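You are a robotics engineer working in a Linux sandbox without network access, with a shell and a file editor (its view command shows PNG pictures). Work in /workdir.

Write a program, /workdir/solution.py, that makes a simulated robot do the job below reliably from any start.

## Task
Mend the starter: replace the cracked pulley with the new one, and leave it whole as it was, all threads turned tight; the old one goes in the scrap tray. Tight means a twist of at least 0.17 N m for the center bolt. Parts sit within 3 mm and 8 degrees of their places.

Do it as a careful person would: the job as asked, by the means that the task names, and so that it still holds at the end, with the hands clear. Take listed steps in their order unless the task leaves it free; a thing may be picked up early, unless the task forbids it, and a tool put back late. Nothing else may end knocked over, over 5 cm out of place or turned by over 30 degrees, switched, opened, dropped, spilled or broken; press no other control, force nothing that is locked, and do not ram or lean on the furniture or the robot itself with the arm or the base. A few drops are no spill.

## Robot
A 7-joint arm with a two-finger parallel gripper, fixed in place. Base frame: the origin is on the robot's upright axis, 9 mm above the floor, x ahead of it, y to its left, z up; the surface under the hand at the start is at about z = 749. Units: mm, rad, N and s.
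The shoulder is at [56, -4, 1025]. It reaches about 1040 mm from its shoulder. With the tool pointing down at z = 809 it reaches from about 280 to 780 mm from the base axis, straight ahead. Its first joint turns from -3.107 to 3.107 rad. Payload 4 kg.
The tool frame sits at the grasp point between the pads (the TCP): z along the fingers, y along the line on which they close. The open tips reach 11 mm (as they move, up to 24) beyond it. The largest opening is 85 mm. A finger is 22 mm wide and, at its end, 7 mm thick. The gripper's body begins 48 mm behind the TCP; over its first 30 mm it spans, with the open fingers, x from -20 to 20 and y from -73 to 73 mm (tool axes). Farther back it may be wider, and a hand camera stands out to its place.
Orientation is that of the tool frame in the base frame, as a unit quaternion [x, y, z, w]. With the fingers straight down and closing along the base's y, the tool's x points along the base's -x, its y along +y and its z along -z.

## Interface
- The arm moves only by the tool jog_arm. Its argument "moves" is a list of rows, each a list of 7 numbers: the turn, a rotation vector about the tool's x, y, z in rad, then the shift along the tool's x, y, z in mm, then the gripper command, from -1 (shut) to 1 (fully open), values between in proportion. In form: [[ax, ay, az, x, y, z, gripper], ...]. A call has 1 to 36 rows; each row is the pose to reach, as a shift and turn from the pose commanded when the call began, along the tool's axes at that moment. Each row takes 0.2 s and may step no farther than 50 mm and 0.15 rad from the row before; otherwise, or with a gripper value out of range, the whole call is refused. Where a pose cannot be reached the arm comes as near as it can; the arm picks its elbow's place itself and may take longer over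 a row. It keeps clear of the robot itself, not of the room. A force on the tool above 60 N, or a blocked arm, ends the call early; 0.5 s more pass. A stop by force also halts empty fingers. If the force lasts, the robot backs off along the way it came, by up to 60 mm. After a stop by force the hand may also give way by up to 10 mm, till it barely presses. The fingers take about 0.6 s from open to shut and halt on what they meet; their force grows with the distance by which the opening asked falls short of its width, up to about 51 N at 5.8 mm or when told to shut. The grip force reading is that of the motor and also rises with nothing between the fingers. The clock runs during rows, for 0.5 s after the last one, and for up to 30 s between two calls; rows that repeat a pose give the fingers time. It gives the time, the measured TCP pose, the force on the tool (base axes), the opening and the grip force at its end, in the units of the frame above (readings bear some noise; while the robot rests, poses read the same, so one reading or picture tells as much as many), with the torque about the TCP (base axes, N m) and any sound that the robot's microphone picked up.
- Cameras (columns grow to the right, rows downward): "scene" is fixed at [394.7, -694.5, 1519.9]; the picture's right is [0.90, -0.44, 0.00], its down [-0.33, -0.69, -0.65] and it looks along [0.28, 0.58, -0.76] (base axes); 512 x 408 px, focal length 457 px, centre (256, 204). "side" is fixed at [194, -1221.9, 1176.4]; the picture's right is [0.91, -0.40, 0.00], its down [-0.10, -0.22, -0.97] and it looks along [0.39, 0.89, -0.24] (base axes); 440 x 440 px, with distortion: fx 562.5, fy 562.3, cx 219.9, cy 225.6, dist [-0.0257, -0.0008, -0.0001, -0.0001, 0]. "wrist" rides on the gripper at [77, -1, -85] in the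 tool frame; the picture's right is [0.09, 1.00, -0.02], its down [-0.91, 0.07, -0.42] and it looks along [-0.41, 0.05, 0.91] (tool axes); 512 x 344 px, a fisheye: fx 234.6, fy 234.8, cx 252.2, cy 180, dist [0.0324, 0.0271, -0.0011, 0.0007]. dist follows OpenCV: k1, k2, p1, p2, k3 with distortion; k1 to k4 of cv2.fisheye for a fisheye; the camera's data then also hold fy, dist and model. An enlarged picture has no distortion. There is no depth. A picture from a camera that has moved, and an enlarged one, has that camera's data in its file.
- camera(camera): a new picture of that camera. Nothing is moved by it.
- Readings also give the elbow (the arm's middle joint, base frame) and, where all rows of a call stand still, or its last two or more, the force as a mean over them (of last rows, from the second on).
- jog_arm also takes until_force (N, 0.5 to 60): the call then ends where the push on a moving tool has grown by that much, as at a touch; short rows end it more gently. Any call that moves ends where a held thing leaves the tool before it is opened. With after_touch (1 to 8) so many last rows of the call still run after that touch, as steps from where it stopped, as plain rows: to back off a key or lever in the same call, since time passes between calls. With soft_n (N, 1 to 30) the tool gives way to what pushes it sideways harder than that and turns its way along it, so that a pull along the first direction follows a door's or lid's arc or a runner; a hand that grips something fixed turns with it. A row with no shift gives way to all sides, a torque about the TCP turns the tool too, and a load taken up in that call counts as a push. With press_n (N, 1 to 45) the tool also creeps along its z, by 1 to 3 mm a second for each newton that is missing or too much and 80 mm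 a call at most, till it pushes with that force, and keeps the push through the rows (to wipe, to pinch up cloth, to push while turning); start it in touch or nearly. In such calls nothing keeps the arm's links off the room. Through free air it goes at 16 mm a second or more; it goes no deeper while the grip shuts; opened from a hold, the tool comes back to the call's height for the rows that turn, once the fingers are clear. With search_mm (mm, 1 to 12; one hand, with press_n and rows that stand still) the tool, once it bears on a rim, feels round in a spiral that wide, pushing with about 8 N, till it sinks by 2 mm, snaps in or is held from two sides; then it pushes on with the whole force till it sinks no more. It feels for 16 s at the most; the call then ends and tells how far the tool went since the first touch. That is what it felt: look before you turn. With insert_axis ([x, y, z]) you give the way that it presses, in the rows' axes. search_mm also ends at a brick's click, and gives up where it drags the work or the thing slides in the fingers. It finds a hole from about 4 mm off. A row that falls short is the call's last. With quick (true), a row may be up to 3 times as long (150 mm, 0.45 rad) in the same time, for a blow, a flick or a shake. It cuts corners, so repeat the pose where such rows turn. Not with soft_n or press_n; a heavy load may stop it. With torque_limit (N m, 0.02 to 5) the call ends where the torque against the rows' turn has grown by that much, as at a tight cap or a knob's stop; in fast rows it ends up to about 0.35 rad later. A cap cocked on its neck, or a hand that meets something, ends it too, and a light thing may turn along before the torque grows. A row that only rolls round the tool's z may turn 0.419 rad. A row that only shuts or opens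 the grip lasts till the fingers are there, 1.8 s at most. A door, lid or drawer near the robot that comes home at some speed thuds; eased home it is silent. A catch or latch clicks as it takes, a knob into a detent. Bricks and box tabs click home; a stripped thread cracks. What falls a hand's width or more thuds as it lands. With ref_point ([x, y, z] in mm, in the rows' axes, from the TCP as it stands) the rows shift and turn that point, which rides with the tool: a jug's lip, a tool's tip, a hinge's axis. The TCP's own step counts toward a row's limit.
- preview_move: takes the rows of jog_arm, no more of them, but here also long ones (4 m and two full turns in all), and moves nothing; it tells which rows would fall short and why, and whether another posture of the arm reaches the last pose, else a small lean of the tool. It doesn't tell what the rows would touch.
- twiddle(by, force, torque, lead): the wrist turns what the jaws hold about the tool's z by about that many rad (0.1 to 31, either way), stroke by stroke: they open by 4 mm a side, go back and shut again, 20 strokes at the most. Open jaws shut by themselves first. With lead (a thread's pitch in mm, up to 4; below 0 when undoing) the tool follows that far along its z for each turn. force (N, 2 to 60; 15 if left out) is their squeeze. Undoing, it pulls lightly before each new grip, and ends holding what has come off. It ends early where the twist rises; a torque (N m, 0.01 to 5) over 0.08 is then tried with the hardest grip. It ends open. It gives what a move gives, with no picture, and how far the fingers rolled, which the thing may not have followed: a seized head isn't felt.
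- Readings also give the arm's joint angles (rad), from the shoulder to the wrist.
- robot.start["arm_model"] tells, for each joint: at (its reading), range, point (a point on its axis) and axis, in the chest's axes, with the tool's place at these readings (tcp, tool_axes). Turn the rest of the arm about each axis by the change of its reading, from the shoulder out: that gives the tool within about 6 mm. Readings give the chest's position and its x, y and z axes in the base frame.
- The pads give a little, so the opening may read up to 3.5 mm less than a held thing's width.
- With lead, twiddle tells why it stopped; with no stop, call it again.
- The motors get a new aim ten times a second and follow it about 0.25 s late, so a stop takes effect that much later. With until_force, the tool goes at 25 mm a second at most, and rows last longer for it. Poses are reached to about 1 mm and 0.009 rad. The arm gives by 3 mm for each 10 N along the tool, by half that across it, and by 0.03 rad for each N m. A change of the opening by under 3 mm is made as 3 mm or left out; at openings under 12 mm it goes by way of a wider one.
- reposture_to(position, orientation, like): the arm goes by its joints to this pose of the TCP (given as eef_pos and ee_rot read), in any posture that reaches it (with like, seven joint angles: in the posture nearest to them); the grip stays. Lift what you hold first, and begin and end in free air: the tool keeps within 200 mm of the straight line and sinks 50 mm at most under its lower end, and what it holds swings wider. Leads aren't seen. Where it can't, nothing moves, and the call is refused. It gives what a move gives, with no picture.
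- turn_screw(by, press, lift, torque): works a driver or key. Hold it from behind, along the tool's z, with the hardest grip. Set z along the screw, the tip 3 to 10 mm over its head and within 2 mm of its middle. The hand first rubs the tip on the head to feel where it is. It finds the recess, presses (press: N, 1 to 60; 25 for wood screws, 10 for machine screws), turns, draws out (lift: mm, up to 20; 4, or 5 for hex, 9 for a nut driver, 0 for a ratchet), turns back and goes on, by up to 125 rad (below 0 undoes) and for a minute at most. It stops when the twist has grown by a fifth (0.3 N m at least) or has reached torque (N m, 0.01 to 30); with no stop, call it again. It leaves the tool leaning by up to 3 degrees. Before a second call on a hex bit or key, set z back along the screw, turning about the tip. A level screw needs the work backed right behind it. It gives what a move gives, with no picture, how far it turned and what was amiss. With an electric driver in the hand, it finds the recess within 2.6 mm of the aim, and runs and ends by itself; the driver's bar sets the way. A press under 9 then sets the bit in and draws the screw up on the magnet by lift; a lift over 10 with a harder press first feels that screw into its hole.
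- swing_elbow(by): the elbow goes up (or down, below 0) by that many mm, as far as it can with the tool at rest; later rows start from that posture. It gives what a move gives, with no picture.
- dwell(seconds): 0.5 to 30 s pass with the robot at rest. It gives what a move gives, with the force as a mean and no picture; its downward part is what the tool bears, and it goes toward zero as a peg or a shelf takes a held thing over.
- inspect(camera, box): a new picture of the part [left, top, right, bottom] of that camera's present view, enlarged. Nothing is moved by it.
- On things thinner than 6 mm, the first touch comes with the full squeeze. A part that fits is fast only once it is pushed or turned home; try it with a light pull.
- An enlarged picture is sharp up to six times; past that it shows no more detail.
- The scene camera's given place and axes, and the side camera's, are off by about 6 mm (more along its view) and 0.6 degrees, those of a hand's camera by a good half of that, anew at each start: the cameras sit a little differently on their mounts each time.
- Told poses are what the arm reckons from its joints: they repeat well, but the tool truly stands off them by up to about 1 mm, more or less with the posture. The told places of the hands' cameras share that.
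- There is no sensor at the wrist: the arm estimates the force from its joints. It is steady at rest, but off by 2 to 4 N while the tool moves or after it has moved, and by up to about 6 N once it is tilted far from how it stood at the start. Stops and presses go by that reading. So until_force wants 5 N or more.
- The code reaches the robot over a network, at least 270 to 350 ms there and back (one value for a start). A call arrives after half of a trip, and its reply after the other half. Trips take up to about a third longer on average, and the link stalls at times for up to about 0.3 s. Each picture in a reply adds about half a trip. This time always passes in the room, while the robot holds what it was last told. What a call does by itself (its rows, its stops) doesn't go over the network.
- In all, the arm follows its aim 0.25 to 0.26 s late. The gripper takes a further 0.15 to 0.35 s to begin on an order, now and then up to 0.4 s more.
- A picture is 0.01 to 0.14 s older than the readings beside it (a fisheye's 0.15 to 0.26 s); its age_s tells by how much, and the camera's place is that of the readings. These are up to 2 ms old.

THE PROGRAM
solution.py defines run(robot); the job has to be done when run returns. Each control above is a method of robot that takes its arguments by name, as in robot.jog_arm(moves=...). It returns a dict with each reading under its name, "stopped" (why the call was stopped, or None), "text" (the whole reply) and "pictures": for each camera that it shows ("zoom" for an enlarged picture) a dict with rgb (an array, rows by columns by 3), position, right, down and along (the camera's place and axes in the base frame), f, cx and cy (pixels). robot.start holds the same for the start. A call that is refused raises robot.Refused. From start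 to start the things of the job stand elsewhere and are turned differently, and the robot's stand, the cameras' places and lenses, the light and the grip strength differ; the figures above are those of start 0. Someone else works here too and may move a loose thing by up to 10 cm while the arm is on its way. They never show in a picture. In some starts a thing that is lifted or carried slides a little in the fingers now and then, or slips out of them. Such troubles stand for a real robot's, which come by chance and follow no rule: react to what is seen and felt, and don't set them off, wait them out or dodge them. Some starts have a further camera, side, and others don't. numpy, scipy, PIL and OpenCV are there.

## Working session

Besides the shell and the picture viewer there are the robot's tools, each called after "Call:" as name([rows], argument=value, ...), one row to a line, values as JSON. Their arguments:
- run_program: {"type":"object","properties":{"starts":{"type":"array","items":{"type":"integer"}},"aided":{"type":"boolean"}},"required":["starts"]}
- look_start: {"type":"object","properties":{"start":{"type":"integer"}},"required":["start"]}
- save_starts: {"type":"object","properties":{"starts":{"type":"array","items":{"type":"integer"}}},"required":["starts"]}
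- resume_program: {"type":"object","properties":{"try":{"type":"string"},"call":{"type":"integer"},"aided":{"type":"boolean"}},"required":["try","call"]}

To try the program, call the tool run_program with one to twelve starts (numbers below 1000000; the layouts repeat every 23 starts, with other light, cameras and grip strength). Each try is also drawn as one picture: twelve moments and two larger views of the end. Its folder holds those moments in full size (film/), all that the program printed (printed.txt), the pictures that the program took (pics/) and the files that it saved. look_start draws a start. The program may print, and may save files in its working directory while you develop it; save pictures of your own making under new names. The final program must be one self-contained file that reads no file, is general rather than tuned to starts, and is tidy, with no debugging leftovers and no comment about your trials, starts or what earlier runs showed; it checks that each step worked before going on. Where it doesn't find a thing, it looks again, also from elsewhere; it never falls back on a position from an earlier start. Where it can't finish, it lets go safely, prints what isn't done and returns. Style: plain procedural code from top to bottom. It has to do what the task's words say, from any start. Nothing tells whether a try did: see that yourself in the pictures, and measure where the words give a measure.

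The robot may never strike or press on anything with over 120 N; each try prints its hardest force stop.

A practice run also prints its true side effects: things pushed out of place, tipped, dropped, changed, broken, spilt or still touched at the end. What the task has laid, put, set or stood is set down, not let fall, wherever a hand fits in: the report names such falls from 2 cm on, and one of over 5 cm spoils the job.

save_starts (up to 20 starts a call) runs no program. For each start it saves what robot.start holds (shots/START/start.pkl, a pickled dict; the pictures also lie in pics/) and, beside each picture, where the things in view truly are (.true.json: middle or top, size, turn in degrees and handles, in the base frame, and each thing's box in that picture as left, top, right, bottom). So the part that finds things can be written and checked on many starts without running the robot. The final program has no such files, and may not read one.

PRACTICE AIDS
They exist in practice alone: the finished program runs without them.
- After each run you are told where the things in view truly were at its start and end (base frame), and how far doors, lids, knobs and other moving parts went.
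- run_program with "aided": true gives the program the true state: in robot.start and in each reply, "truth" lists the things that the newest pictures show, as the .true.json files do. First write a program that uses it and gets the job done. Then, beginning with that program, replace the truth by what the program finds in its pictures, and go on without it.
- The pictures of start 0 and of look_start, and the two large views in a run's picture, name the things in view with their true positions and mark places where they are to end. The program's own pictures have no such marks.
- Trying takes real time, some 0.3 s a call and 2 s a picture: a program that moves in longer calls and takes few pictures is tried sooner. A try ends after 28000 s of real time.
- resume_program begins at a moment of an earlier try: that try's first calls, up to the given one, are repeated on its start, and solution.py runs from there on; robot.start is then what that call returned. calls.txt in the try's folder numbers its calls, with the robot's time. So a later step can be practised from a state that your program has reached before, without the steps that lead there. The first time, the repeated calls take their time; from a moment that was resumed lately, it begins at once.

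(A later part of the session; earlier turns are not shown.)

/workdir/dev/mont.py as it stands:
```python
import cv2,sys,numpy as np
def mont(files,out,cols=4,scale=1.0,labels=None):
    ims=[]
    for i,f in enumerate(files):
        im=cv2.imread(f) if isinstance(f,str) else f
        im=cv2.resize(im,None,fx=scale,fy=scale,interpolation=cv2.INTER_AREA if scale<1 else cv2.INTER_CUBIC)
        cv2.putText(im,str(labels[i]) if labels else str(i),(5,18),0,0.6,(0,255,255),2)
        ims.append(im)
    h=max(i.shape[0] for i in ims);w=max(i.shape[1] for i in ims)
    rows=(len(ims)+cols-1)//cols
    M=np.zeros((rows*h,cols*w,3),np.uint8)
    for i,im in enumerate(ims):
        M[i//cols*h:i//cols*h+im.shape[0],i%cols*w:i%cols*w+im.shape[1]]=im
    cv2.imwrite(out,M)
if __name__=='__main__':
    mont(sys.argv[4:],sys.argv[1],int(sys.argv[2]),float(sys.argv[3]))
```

View /workdir/dev/a.png

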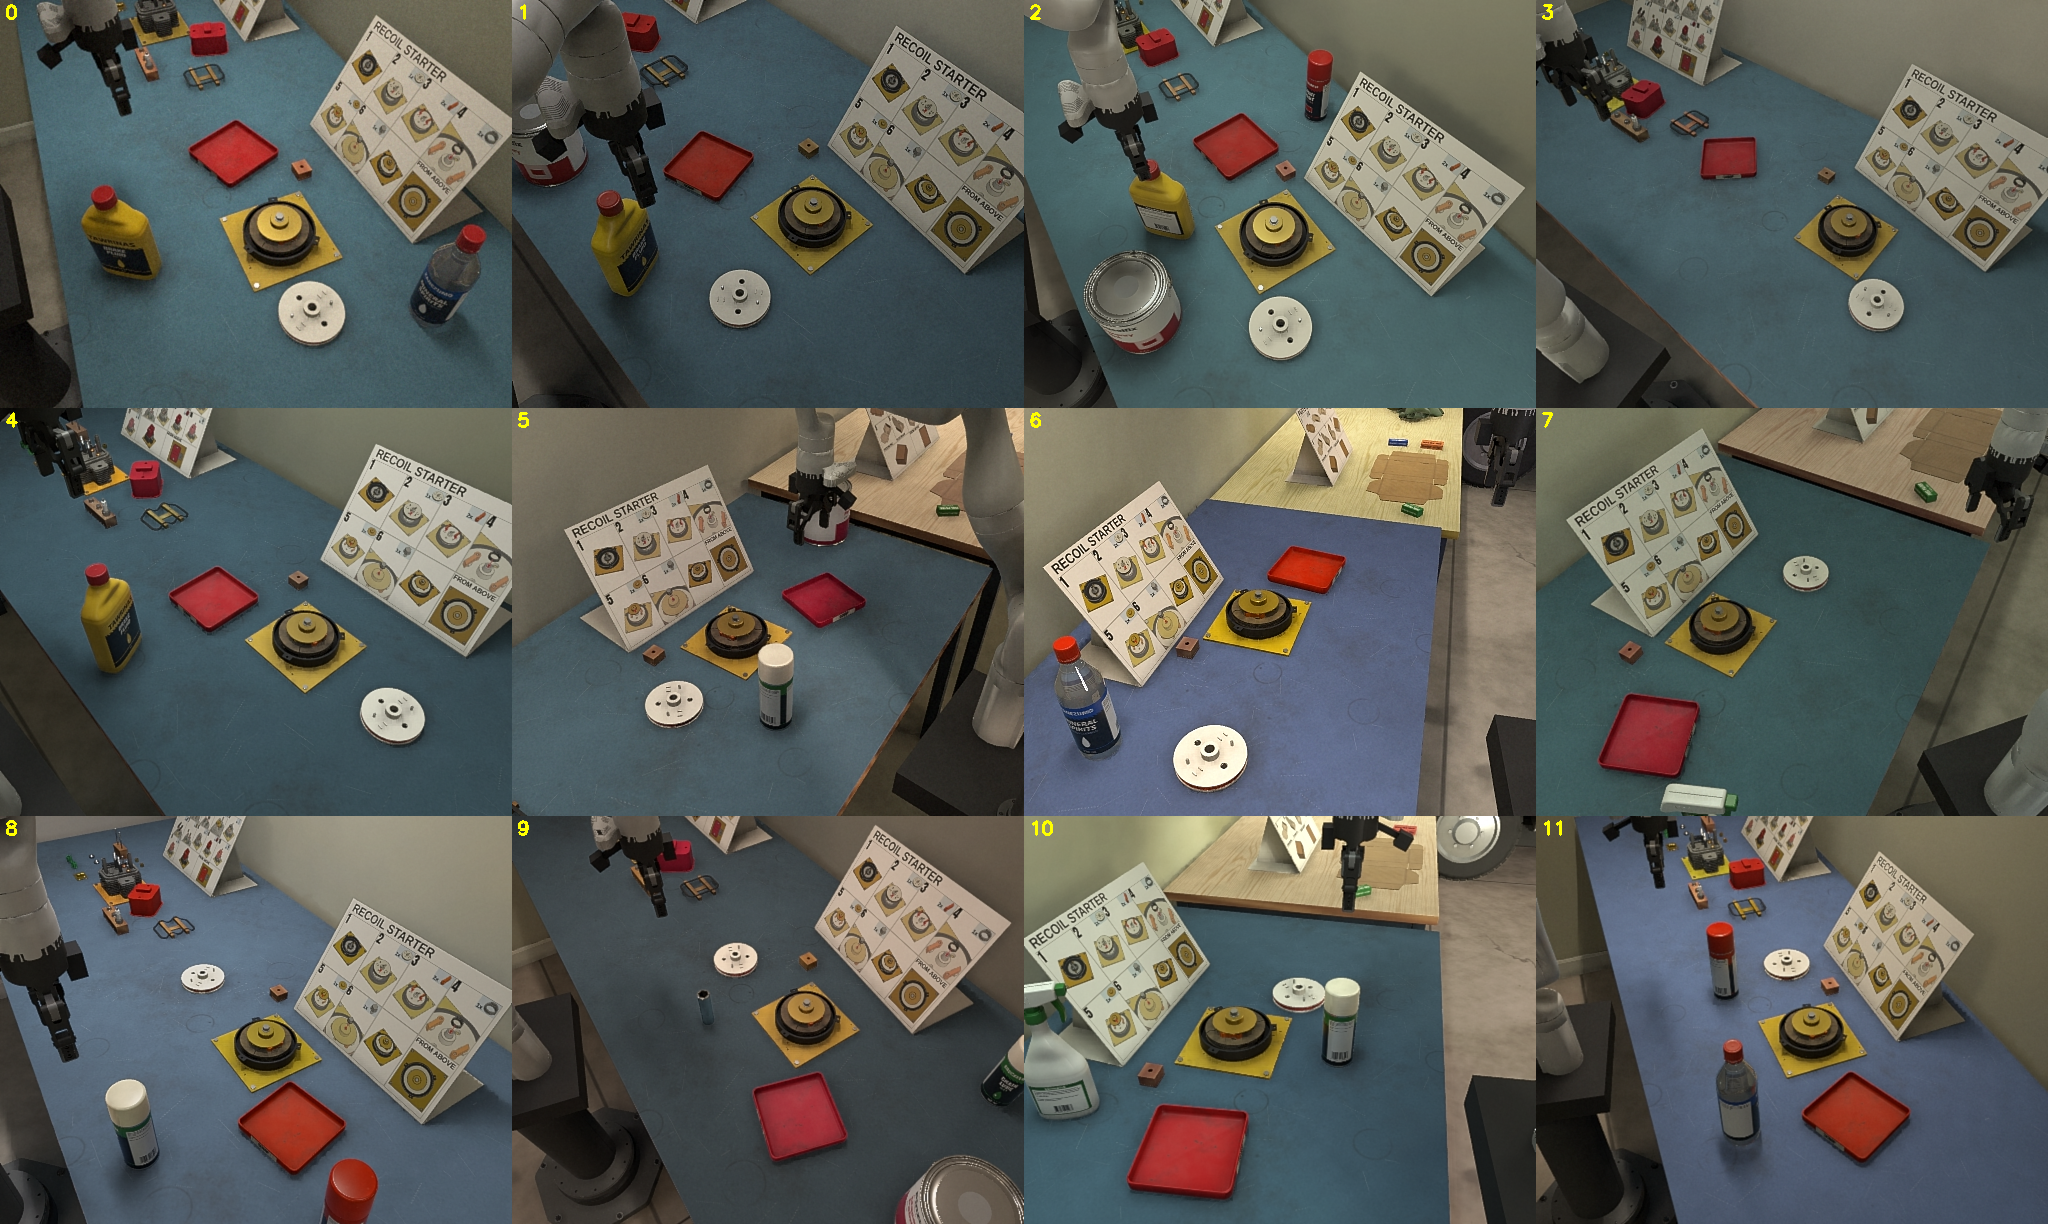

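View /workdir/dev/b.png

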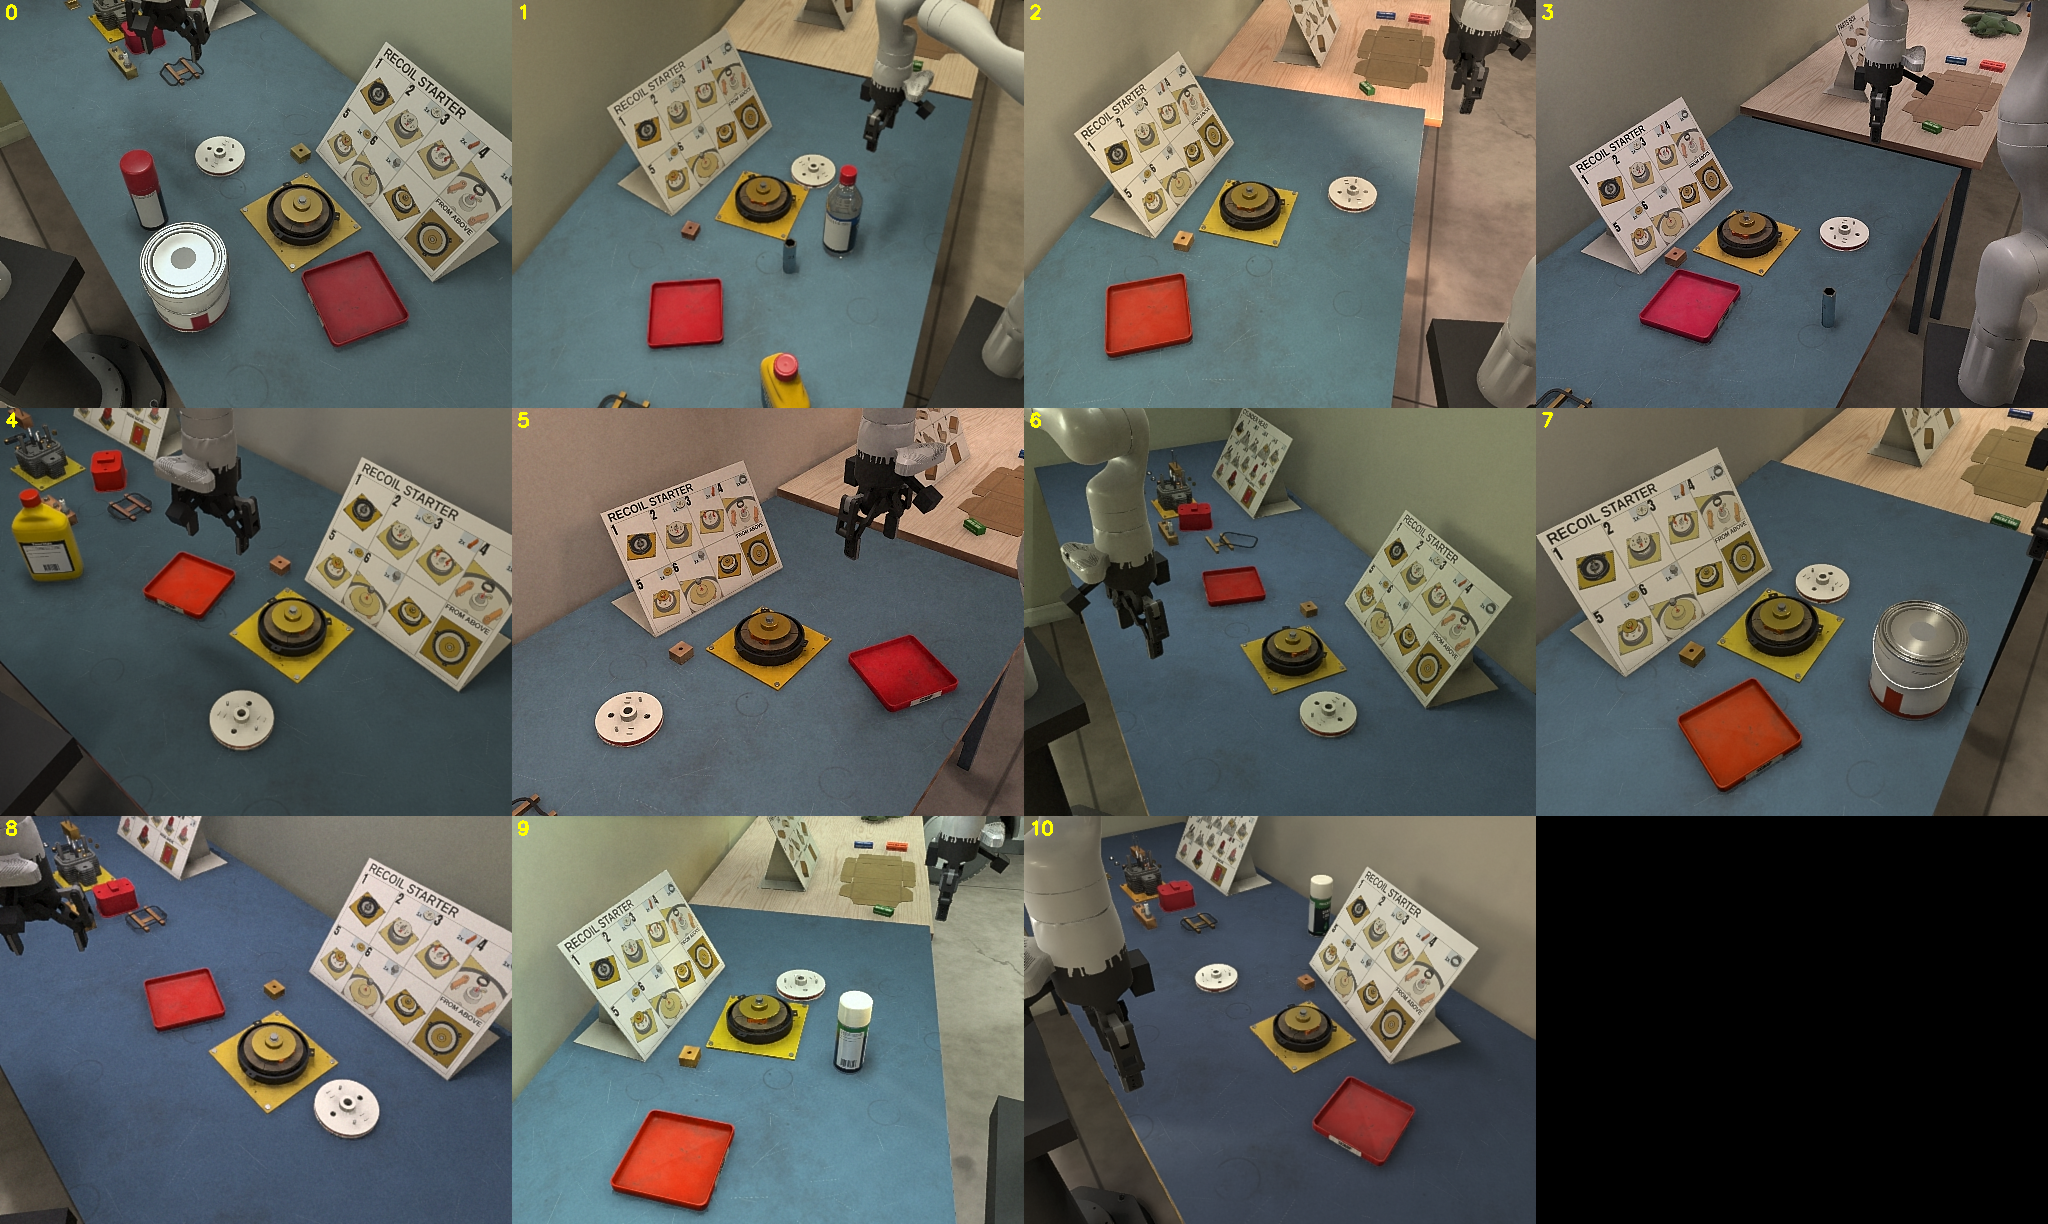

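View /workdir/dev/c.png

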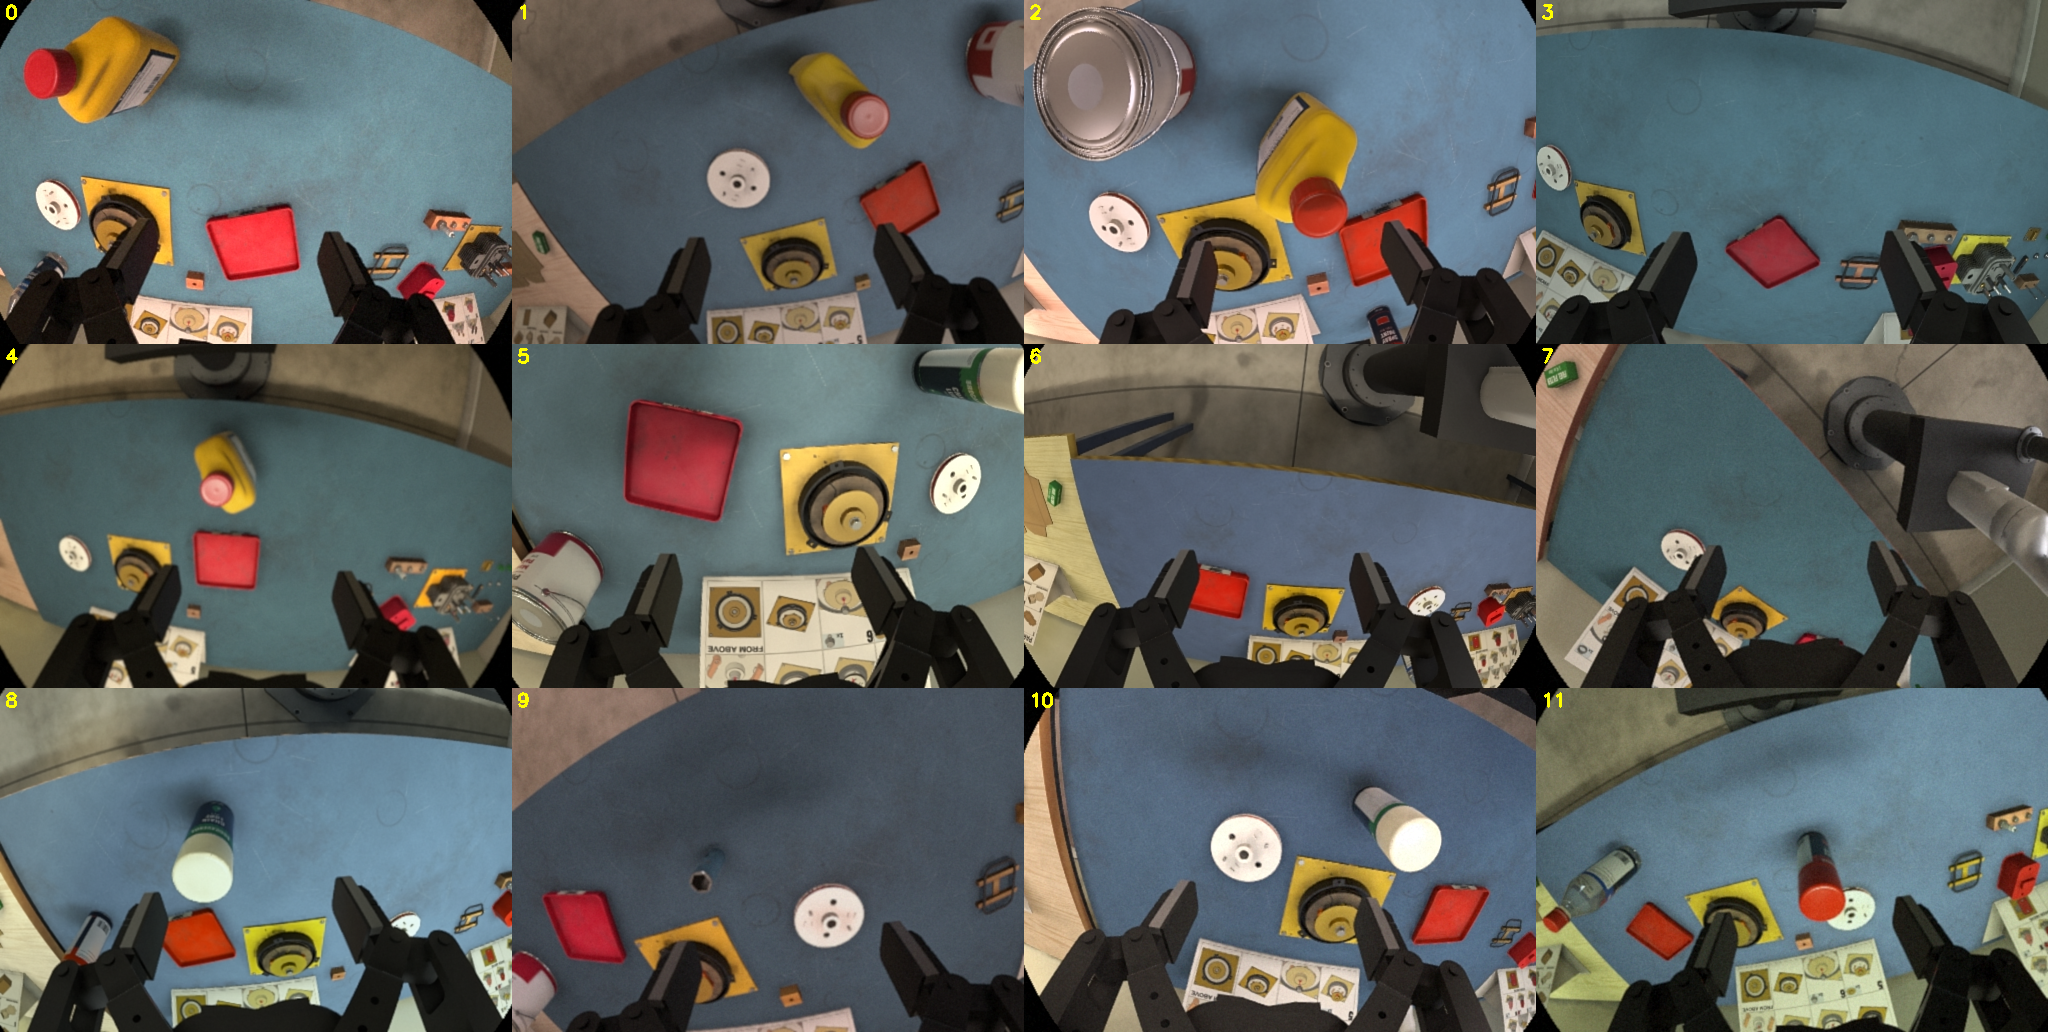

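```bash
cd /workdir; cat > dev/base.py <<'E'
import numpy as np, cv2, pickle
from scipy.spatial.transform import Rotation as Rot

def pose(r):
    return np.array(r['eef_pos'],float), Rot.from_quat(r['ee_rot']).as_matrix()
def down(yaw):
    return Rot.from_euler('z',yaw).as_matrix()@np.diag([-1.,1,-1])
def goto(robot,r,p,R,g,step=40,astep=0.14,**kw):
    p0,R0=pose(r)
    d=R0.T@(np.array(p,float)-p0); w=Rot.from_matrix(R0.T@R).as_rotvec()
    n=int(max(1,np.ceil(np.linalg.norm(d)/step),np.ceil(np.linalg.norm(w)/astep)))
    if n>34:
        r=goto(robot,r,(p0+p)/2,R0@Rot.from_rotvec(w/2).as_matrix(),g,step,astep,**kw)
        if r['stopped']: return r
        return goto(robot,r,p,R,g,step,astep,**kw)
    rows=[[*map(float,w*k/n),*map(float,d*k/n),float(g)] for k in range(1,n+1)]
    rows.append(rows[-1])
    return robot.jog_arm(moves=rows,**kw)
def proj(c,P):
    P=np.atleast_2d(np.array(P,float))-np.array(c['position'])
    x=P@np.array(c['right']);y=P@np.array(c['down']);z=P@np.array(c['along'])
    if c.get('model')=='fisheye':
        r=np.hypot(x,y)+1e-9;t=np.arctan2(r,z);k=c['dist']
        td=t*(1+k[0]*t**2+k[1]*t**4+k[2]*t**6+k[3]*t**8)
        u=x/r*td;v=y/r*td
    else:
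        u=x/z;v=y/z
        if c.get('model')=='radial':
            k=c['dist'];r2=u*u+v*v;s=1+k[0]*r2+k[1]*r2*r2;u=u*s;v=v*s
    return np.c_[c['cx']+c['f']*u,c['cy']+c.get('fy',c['f'])*v]
def zoom(robot,name,c,P,rad):
    P=np.array(P,float)
    q=proj(c,[P+rad*np.array(d) for d in [(1,0,0),(-1,0,0),(0,1,0),(0,-1,0),(.7,.7,0),(-.7,.7,0),(.7,-.7,0),(-.7,-.7,0),(0,0,.5),(0,0,-.5)]])
    h,w=c['rgb'].shape[:2]
    box=[int(max(0,q[:,0].min())),int(max(0,q[:,1].min())),int(min(w,q[:,0].max())),int(min(h,q[:,1].max()))]
    return robot.inspect(camera=name,box=box)
def thing(r,name):
    return [t for t in r['truth'] if t['name']==name and 'centre' in t]
def G(mm): return float(np.clip(mm/85*2-1,-1,1))
E
cat dev/base.py > solution.py; cat >> solution.py <<'E'
def run(robot):
    r=robot.start
    print(r['truth'])
    z=robot.inspect(camera='scene',box=[300,10,512,250]); print(z['text'],{k:(v if k!='rgb' else v.shape) for k,v in z['pictures']['zoom'].items()}, z.keys())
    robot.inspect(camera='side',box=[270,140,440,310])
    B=np.array(thing(r,'center bolt')[0]['centre']); N=np.array(thing(r,'new pulley')[0]['centre'])
    for cam in ['scene','side']:
        zoom(robot,cam,r['pictures'][cam],B-[0,0,20],90)
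        zoom(robot,cam,r['pictures'][cam],N,70)
    r=goto(robot,r,B+[0,0,200],down(0),1); print(r['text'], r['pictures'].keys())
    r=goto(robot,r,B+[0,0,60],down(0),1); print(r['text'])
    r=robot.camera(camera='wrist'); print(r['text'],r.keys())
    c=r['pictures']['wrist']
    zoom(robot,'wrist',c,B-[0,0,20],90)
    zoom(robot,'wrist',c,B,30)
    r=robot.dwell(seconds=0.5)
    r=goto(robot,r,N+[0,0,110],down(0),1); print(r['text'])
    r=goto(robot,r,N+[30,0,50],down(0),1); print(r['text'])
    c=robot.camera(camera='wrist')['pictures']['wrist']
    zoom(robot,'wrist',c,N,70)
    r=goto(robot,r,N+[0,0,150],down(0),1)
    r=goto(robot,r,B+[30,-20,170],down(0)@Rot.from_euler('y',-0.5).as_matrix(),1); print(r['text'])
    c=robot.camera(camera='wrist')['pictures']['wrist']
    robot.inspect(camera='wrist',box=[80,60,280,260])
    robot.inspect(camera='wrist',box=[230,60,430,260])
E
```

```text
(no output)
```

Call:
run_program(starts=[0], aided=true)

```text
start 0: the program ran to its end; ended at 19 s after 21 calls; force stops 0; side effects: none; picture: runs/003_start0/film.png
truly, at the start (base frame, mm): new pulley middle [638.0, -400.0, 764.0], turned 13.0 degrees; starter pawl middle [666.0, -261.0, 795.0], turned -93.0 degrees; pawl retainer middle [665.0, -225.0, 810.0], turned -93.0 degrees; center bolt middle [665.0, -225.0, 814.0], turned -93.0 degrees; cracked pulley middle [665.0, -225.0, 789.0], turned -93.0 degrees; scrap tray top [683.0, 38.0, 753.0], turned -73.0 degrees; paint can middle [411.0, -184.0, 826.0], turned 20.0 degrees; scrap tray middle [683.0, 38.0, 760.0], turned -73.0 degrees
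truly, at the end (base frame, mm): new pulley middle [638.0, -400.0, 764.0], turned 13.0 degrees; starter pawl middle [666.0, -261.0, 795.0], turned -93.0 degrees; pawl retainer middle [665.0, -225.0, 810.0], turned -93.0 degrees; center bolt middle [665.0, -225.0, 814.0], turned -93.0 degrees; cracked pulley middle [665.0, -225.0, 789.0], turned -93.0 degrees; scrap tray top [683.0, 38.0, 753.0], turned -73.0 degrees; mineral spirits bottle middle [833.0, -489.0, 869.0], turned -79.0 degrees; paint can middle [411.0, -184.0, 826.0], turned 20.0 degrees; leaflet middle [993.0, -156.0, 878.0], turned -90.0 degrees; scrap tray middle [683.0, 38.0, 760.0], turned -73.0 degrees
0.0, 0.001]
ft_force: [0.3, 0.0, 0.0]
torque: [-0.14, 0.2, -0.16]
opening: 85.1
grip_force: 0.0
joint angles: [-0.599, 1.225, -1.916, 0.634, 1.634, 2.049, 3.061]
elbow: [377.0, -233.0, 1172.9]
out of reach, approached as far as the arm can: row 8 (row 8: joint 6, 7 at its end (1 is at the shoulder); short by 18.0 mm and 0.0 rad)
joints allow a turn about the tool's z of: [6.109, 0.0]
chest position: [0.0, 0.0, 1024.9]
chest axes: [[1.0, 0.0, 0.0], [0.0, 1.0, 0.0], [0.0, 0.0, 1.0]] dict_keys([])
time_s: 8.4
eef_pos: [664.8, -225.8, 874.0]
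ee_rot: [-0.001, 1.0, -0.001, 0.0]
ft_force: [-0.8, -1.2, 1.9]
torque: [0.08, 0.0, -0.1]
opening: 85.1
grip_force: 0.1
joint angles: [-0.714, 1.377, -1.682, 0.866, 1.494, 1.78, 2.971]
elbow: [363.2, -278.9, 1112.1]
joints allow a turn about the tool's z of: [6.109, 0.0]
chest position: [0.0, 0.0, 1024.9]
chest axes: [[1.0, 0.0, 0.0], [0.0, 1.0, 0.0], [0.0, 0.0, 1.0]]
taken dict_keys(['stopped', 'text', 'taken', 'truth', 'pictures'])
time_s: 12.6
eef_pos: [658.3, -267.8, 873.2]
ee_rot: [0.003, 1.0, -0.001, 0.0]
ft_force: [0.2, 0.1, 2.2]
torque: [-0.19, 0.36, -0.1]
opening: 85.1
grip_force: 0.1
joint angles: [-0.738, 1.428, -1.815, 0.805, 1.637, 1.847, 3.063]
elbow: [357.8, -289.8, 1091.0]
out of reach, approached as far as the arm can: row 2 (row 2: joint 7 at its end (1 is at the shoulder); short by 28.0 mm and 0.0 rad)
joints allow a turn about the tool's z of: [6.109, 0.0]
chest position: [0.0, 0.0, 1024.9]
chest axes: [[1.0, 0.0, 0.0], [0.0, 1.0, 0.0], [0.0, 0.0, 1.0]]
time_s: 13.6
eef_pos: [658.0, -268.4, 873.1]
ee_rot: [0.003, 1.0, -0.001, 0.0]
ft_force: [0.0, 0.2, 2.3]
torque: [-0.15, 0.33, -0.11]
opening: 85.1
grip_force: 0.1
joint angles: [-0.74, 1.428, -1.815, 0.805, 1.637, 1.847, 3.065]
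elbow: [357.8, -289.8, 1091.0]
out of reach, approached as far as the arm can: row 1 (row 1: joint 7 at its end (1 is at the shoulder); short by 35.0 mm and 0.0 rad)
joints allow a turn about the tool's z of: [6.109, 0.0]
chest position: [0.0, 0.0, 1024.9]
chest axes: [[1.0, 0.0, 0.0], [0.0, 1.0, 0.0], [0.0, 0.0, 1.0]]
time_s: 17.5
eef_pos: [694.6, -245.4, 984.6]
ee_rot: [0.0, 0.969, 0.0, 0.249]
ft_force: [-1.2, -1.5, 2.2]
torque: [-0.02, 0.17, 0.03]
opening: 85.1
grip_force: 0.1
joint angles: [-0.974, 1.346, -1.936, 1.264, 1.621, 1.508, 2.815]
elbow: [278.1, -346.0, 1125.1]
joints allow a turn about the tool's z of: [5.934, -0.175]
chest position: [0.0, 0.0, 1024.9]
chest axes: [[1.0, 0.0, 0.0], [0.0, 1.0, 0.0], [0.0, 0.0, 1.0]]
```

```bash
cd /workdir; ls -R runs/003_start0; cat runs/003_start0/calls.txt | cut -c1-200; head -c 4500 runs/003_start0/printed.txt
```

```text
runs/003_start0:
calls.txt
film
film.png
pics
printed.txt
solution.py

runs/003_start0/film:
00_0s.png
01_0s.png
02_7s.png
03_7s.png
04_7s.png
05_13s.png
06_13s.png
07_18s.png
08_18s.png
09_18s.png
10_19s.png
11_19s.png

runs/003_start0/pics:
000_scene.json
000_scene.png
000_side.json
000_side.png
000_wrist.json
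000_wrist.png
001_zoom.json
001_zoom.png
002_zoom.json
002_zoom.png
003_zoom.json
003_zoom.png
004_zoom.json
004_zoom.png
005_zoom.json
005_zoom.png
006_zoom.json
006_zoom.png
010_wrist.json
010_wrist.png
011_zoom.json
011_zoom.png
012_zoom.json
012_zoom.png
017_wrist.json
017_wrist.png
018_zoom.json
018_zoom.png
021_wrist.json
021_wrist.png
023_zoom.json
023_zoom.png
024_zoom.json
024_zoom.png
1 0.2 s inspect
2 0.7 s inspect
3 1.2 s inspect
4 1.8 s inspect
5 2.3 s inspect
6 2.9 s inspect
7 6.6 s jog_arm
8 8.4 s jog_arm
9 8.8 s camera
10 9.3 s inspect
11 9.8 s inspect
12 11.2 s dwell
13 12.6 s jog_arm
14 13.6 s jog_arm
15 14.0 s camera
16 14.5 s inspect
17 15.7 s jog_arm
18 17.5 s jog_arm
19 17.9 s camera
20 18.4 s inspect
21 18.8 s inspect
[{'name': 'new pulley', 'centre': [638.0, -400.0, 764.0], 'size': [119.0, 119.0, 30.0], 'yaw': 13.0, 'tilt': 0, 'foot_top_z': [749.0, 779.0]}, {'name': 'starter pawl', 'centre': [666.0, -261.0, 795.0], 'size': [13.0, 44.0, 11.0], 'yaw': -93.0, 'tilt': 0, 'foot_top_z': [790.0, 801.0]}, {'name': 'pawl retainer', 'centre': [665.0, -225.0, 810.0], 'size': [87.0, 87.0, 14.0], 'yaw': -93.0, 'tilt': 0, 'foot_top_z': [803.0, 818.0]}, {'name': 'center bolt', 'centre': [665.0, -225.0, 814.0], 'size': [18.0, 18.0, 26.0], 'yaw': -93.0, 'tilt': 0, 'foot_top_z': [802.0, 827.0]}, {'name': 'cracked pulley', 'centre': [665.0, -225.0, 789.0], 'size': [119.0, 119.0, 30.0], 'yaw': -93.0, 'tilt': 0, 'foot_top_z': [774.0, 804.0]}, {'name': 'scrap tray', 'top': [683.0, 38.0, 753.0], 'size': [153.0, 153.0], 'yaw': -73.0}, {'name': 'paint can', 'centre': [411.0, -184.0, 826.0], 'size': [146.0, 146.0, 154.0], 'yaw': 20.0, 'tilt': 0, 'foot_top_z': [749.0, 903.0]}, {'name': 'scrap tray', 'centre': [683.0, 38.0, 760.0], 'size': [158.0, 158.0, 22.0], 'yaw': -73.0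, 'tilt': 0, 'foot_top_z': [749.0, 771.0]}]
1.70 times; it has an f, cx and cy of its own {'position': array([ 394.7, -694.5, 1519.9]), 'right': array([ 0.8993, -0.4373,  0.    ]), 'down': array([-0.3341, -0.687 , -0.6452]), 'along': array([ 0.2822,  0.5803, -0.764 ]), 'f': 776.6, 'cx': 76.8, 'cy': 329.8, 'age_s': 0.044, 'rgb': (408, 512, 3)} dict_keys(['stopped', 'text', '1.70 times; it has an f, cx and cy of its own', 'truth', 'pictures'])
time_s: 6.6
eef_pos: [652.8, -211.2, 1014.5]
ee_rot: [-0.001, 1.0, 0.0, 0.001]
ft_force: [0.3, 0.0, 0.0]
torque: [-0.14, 0.2, -0.16]
opening: 85.1
grip_force: 0.0
joint angles: [-0.599, 1.225, -1.916, 0.634, 1.634, 2.049, 3.061]
elbow: [377.0, -233.0, 1172.9]
out of reach, approached as far as the arm can: row 8 (row 8: joint 6, 7 at its end (1 is at the shoulder); short by 18.0 mm and 0.0 rad)
joints allow a turn about the tool's z of: [6.109, 0.0]
chest position: [0.0, 0.0, 1024.9]
chest axes: [[1.0, 0.0, 0.0], [0.0, 1.0, 0.0], [0.0, 0.0, 1.0]] dict_keys([])
time_s: 8.4
eef_pos: [664.8, -225.8, 874.0]
ee_rot: [-0.001, 1.0, -0.001, 0.0]
ft_force: [-0.8, -1.2, 1.9]
torque: [0.08, 0.0, -0.1]
opening: 85.1
grip_force: 0.1
joint angles: [-0.714, 1.377, -1.682, 0.866, 1.494, 1.78, 2.971]
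elbow: [363.2, -278.9, 1112.1]
joints allow a turn about the tool's z of: [6.109, 0.0]
chest position: [0.0, 0.0, 1024.9]
chest axes: [[1.0, 0.0, 0.0], [0.0, 1.0, 0.0], [0.0, 0.0, 1.0]]
taken dict_keys(['stopped', 'text', 'taken', 'truth', 'pictures'])
time_s: 12.6
eef_pos: [658.3, -267.8, 873.2]
ee_rot: [0.003, 1.0, -0.001, 0.0]
ft_force: [0.2, 0.1, 2.2]
torque: [-0.19, 0.36, -0.1]
opening: 85.1
grip_force: 0.1
joint angles: [-0.738, 1.428, -1.815, 0.805, 1.637, 1.847, 3.063]
elbow: [357.8, -289.8, 1091.0]
out of reach, approached as far as the arm can: row 2 (row 2: joint 7 at its end (1 is at the shoulder); short by 28.0 mm and 0.0 rad)
joints allow a turn about the tool's z of: [6.109, 0.0]
chest position: [0.0, 0.0, 1024.9]
chest axes: [[1.0, 0.0, 0.0], [0.0, 1.0, 0.0], [0.0, 0.0, 1.0]]
time_s: 13.6
eef_pos: [658.0, -268.4, 873.1]
ee_rot: [0.003, 1.0, -0.001, 0.0]
ft_force: [0.0, 0.2, 2.3]
torque: [-0.15, 0.33, -0.11]
opening: 85.1
grip_force: 0.1
joint angles: [-0.74, 1.428, -1.815, 0.805, 1.637, 1.847, 3.065]
elbow: [357.8, -289.8, 1091.0]
out of reach, approached as far as the arm can: row 1 (row 1: joint 7 at its end (1 is at the shoulder); short by 35.0 mm and 0.0 rad)
joints allow a turn about the tool's z of: [6.109, 0.0]
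chest position: [0.0, 0.0, 1024.9]
chest axes: [[1.0, 0.0, 0.0], [0.0, 1.0, 0.0], [0.0, 0.0, 1.0]]
time_s: 17.5
eef_pos: [694.6, -245.4, 984.6]
ee_rot: [0.0, 0.969, 0.0, 0.249]
ft_force: [-1.2, -1.5, 2.2]
torque: [-0.02, 0.17, 0.03]
opening: 85.1
grip_force: 0.1
joint angles: [-0.974, 1.346, -1.936, 1.264, 1.621, 1.508, 2.815]
elbow: [278.1, -346.0, 1125.1]
joints allow a turn about the tool's z of: [5.934, -0.175]
chest position: [0.0, 0.0, 1024.9]
chest axes: [[1.0, 0.0, 0.0], [0.0, 1.0, 0.0], [0.0, 0.0, 1.0]]
```

View /workdir/runs/003_start0/film.png

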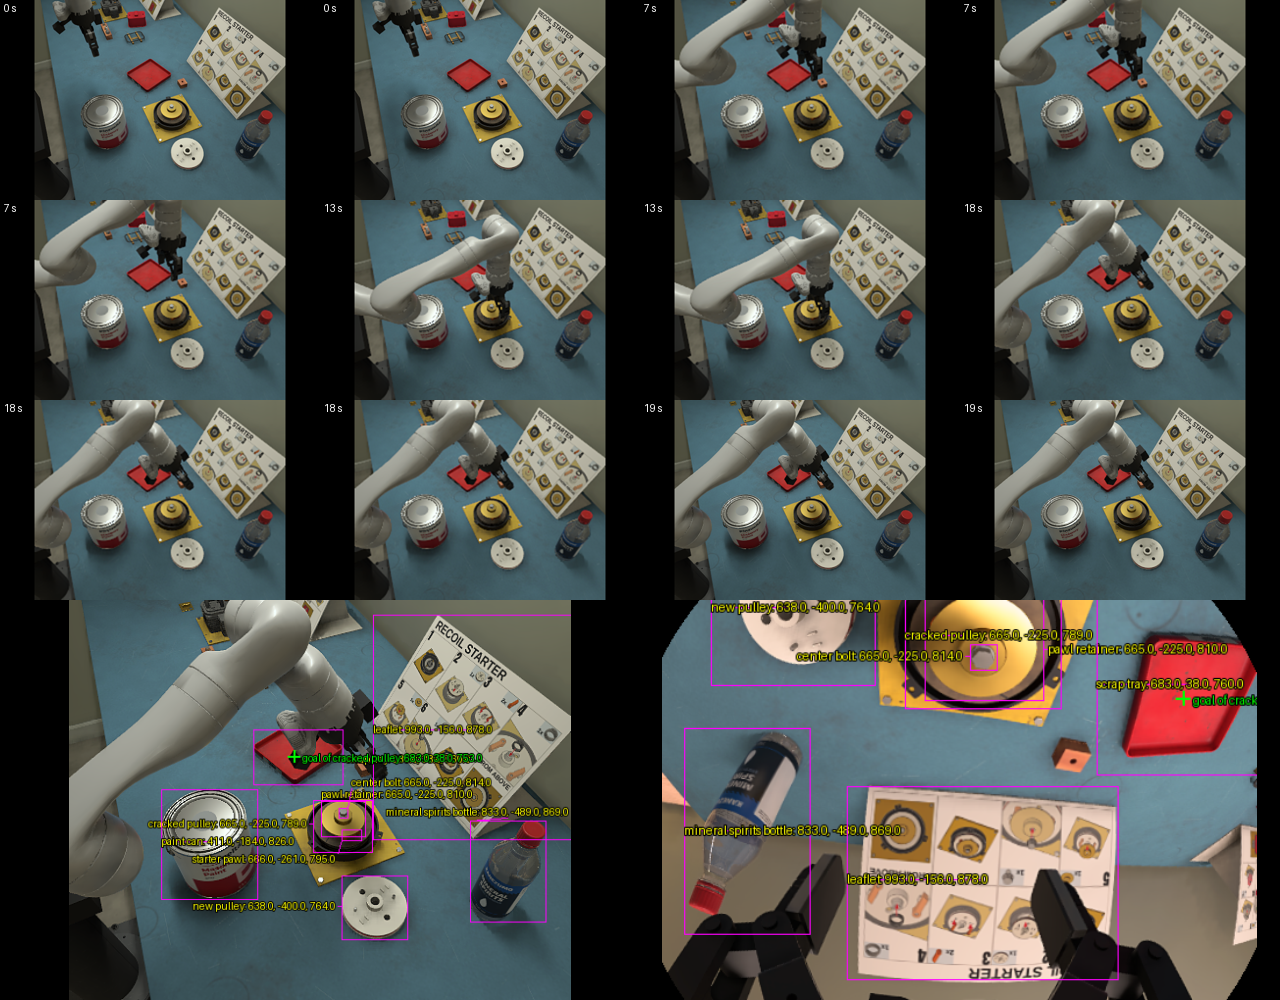

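```bash
cd /workdir; P=runs/003_start0/pics; python3 dev/mont.py dev/a.png 3 1.3 $P/001_zoom.png $P/002_zoom.png $P/003_zoom.png $P/004_zoom.png $P/005_zoom.png $P/006_zoom.png;  python3 dev/mont.py dev/b.png 3 1.3 $P/010_wrist.png $P/011_zoom.png $P/012_zoom.png $P/018_zoom.png $P/023_zoom.png $P/024_zoom.png; cat $P/011_zoom.json $P/010_wrist.json
```

```text
{"position": [588.0, -226.0, 958.8], "right": [-0.0905, 0.9958, 0.0153], "down": [0.9062, 0.076, 0.4161], "along": [0.4131, 0.0515, -0.9092], "f": 474.2, "cx": 287.3, "cy": 303.2, "age_s": 0.228}{"position": [588.0, -226.0, 958.6], "right": [-0.0905, 0.9957, 0.0154], "down": [0.9062, 0.076, 0.416], "along": [0.413, 0.0516, -0.9093], "f": 234.6, "cx": 252.2, "cy": 180.0, "fy": 234.8, "dist": [0.0324, 0.0271, -0.0011, 0.0007], "model": "fisheye", "age_s": 0.235}
```

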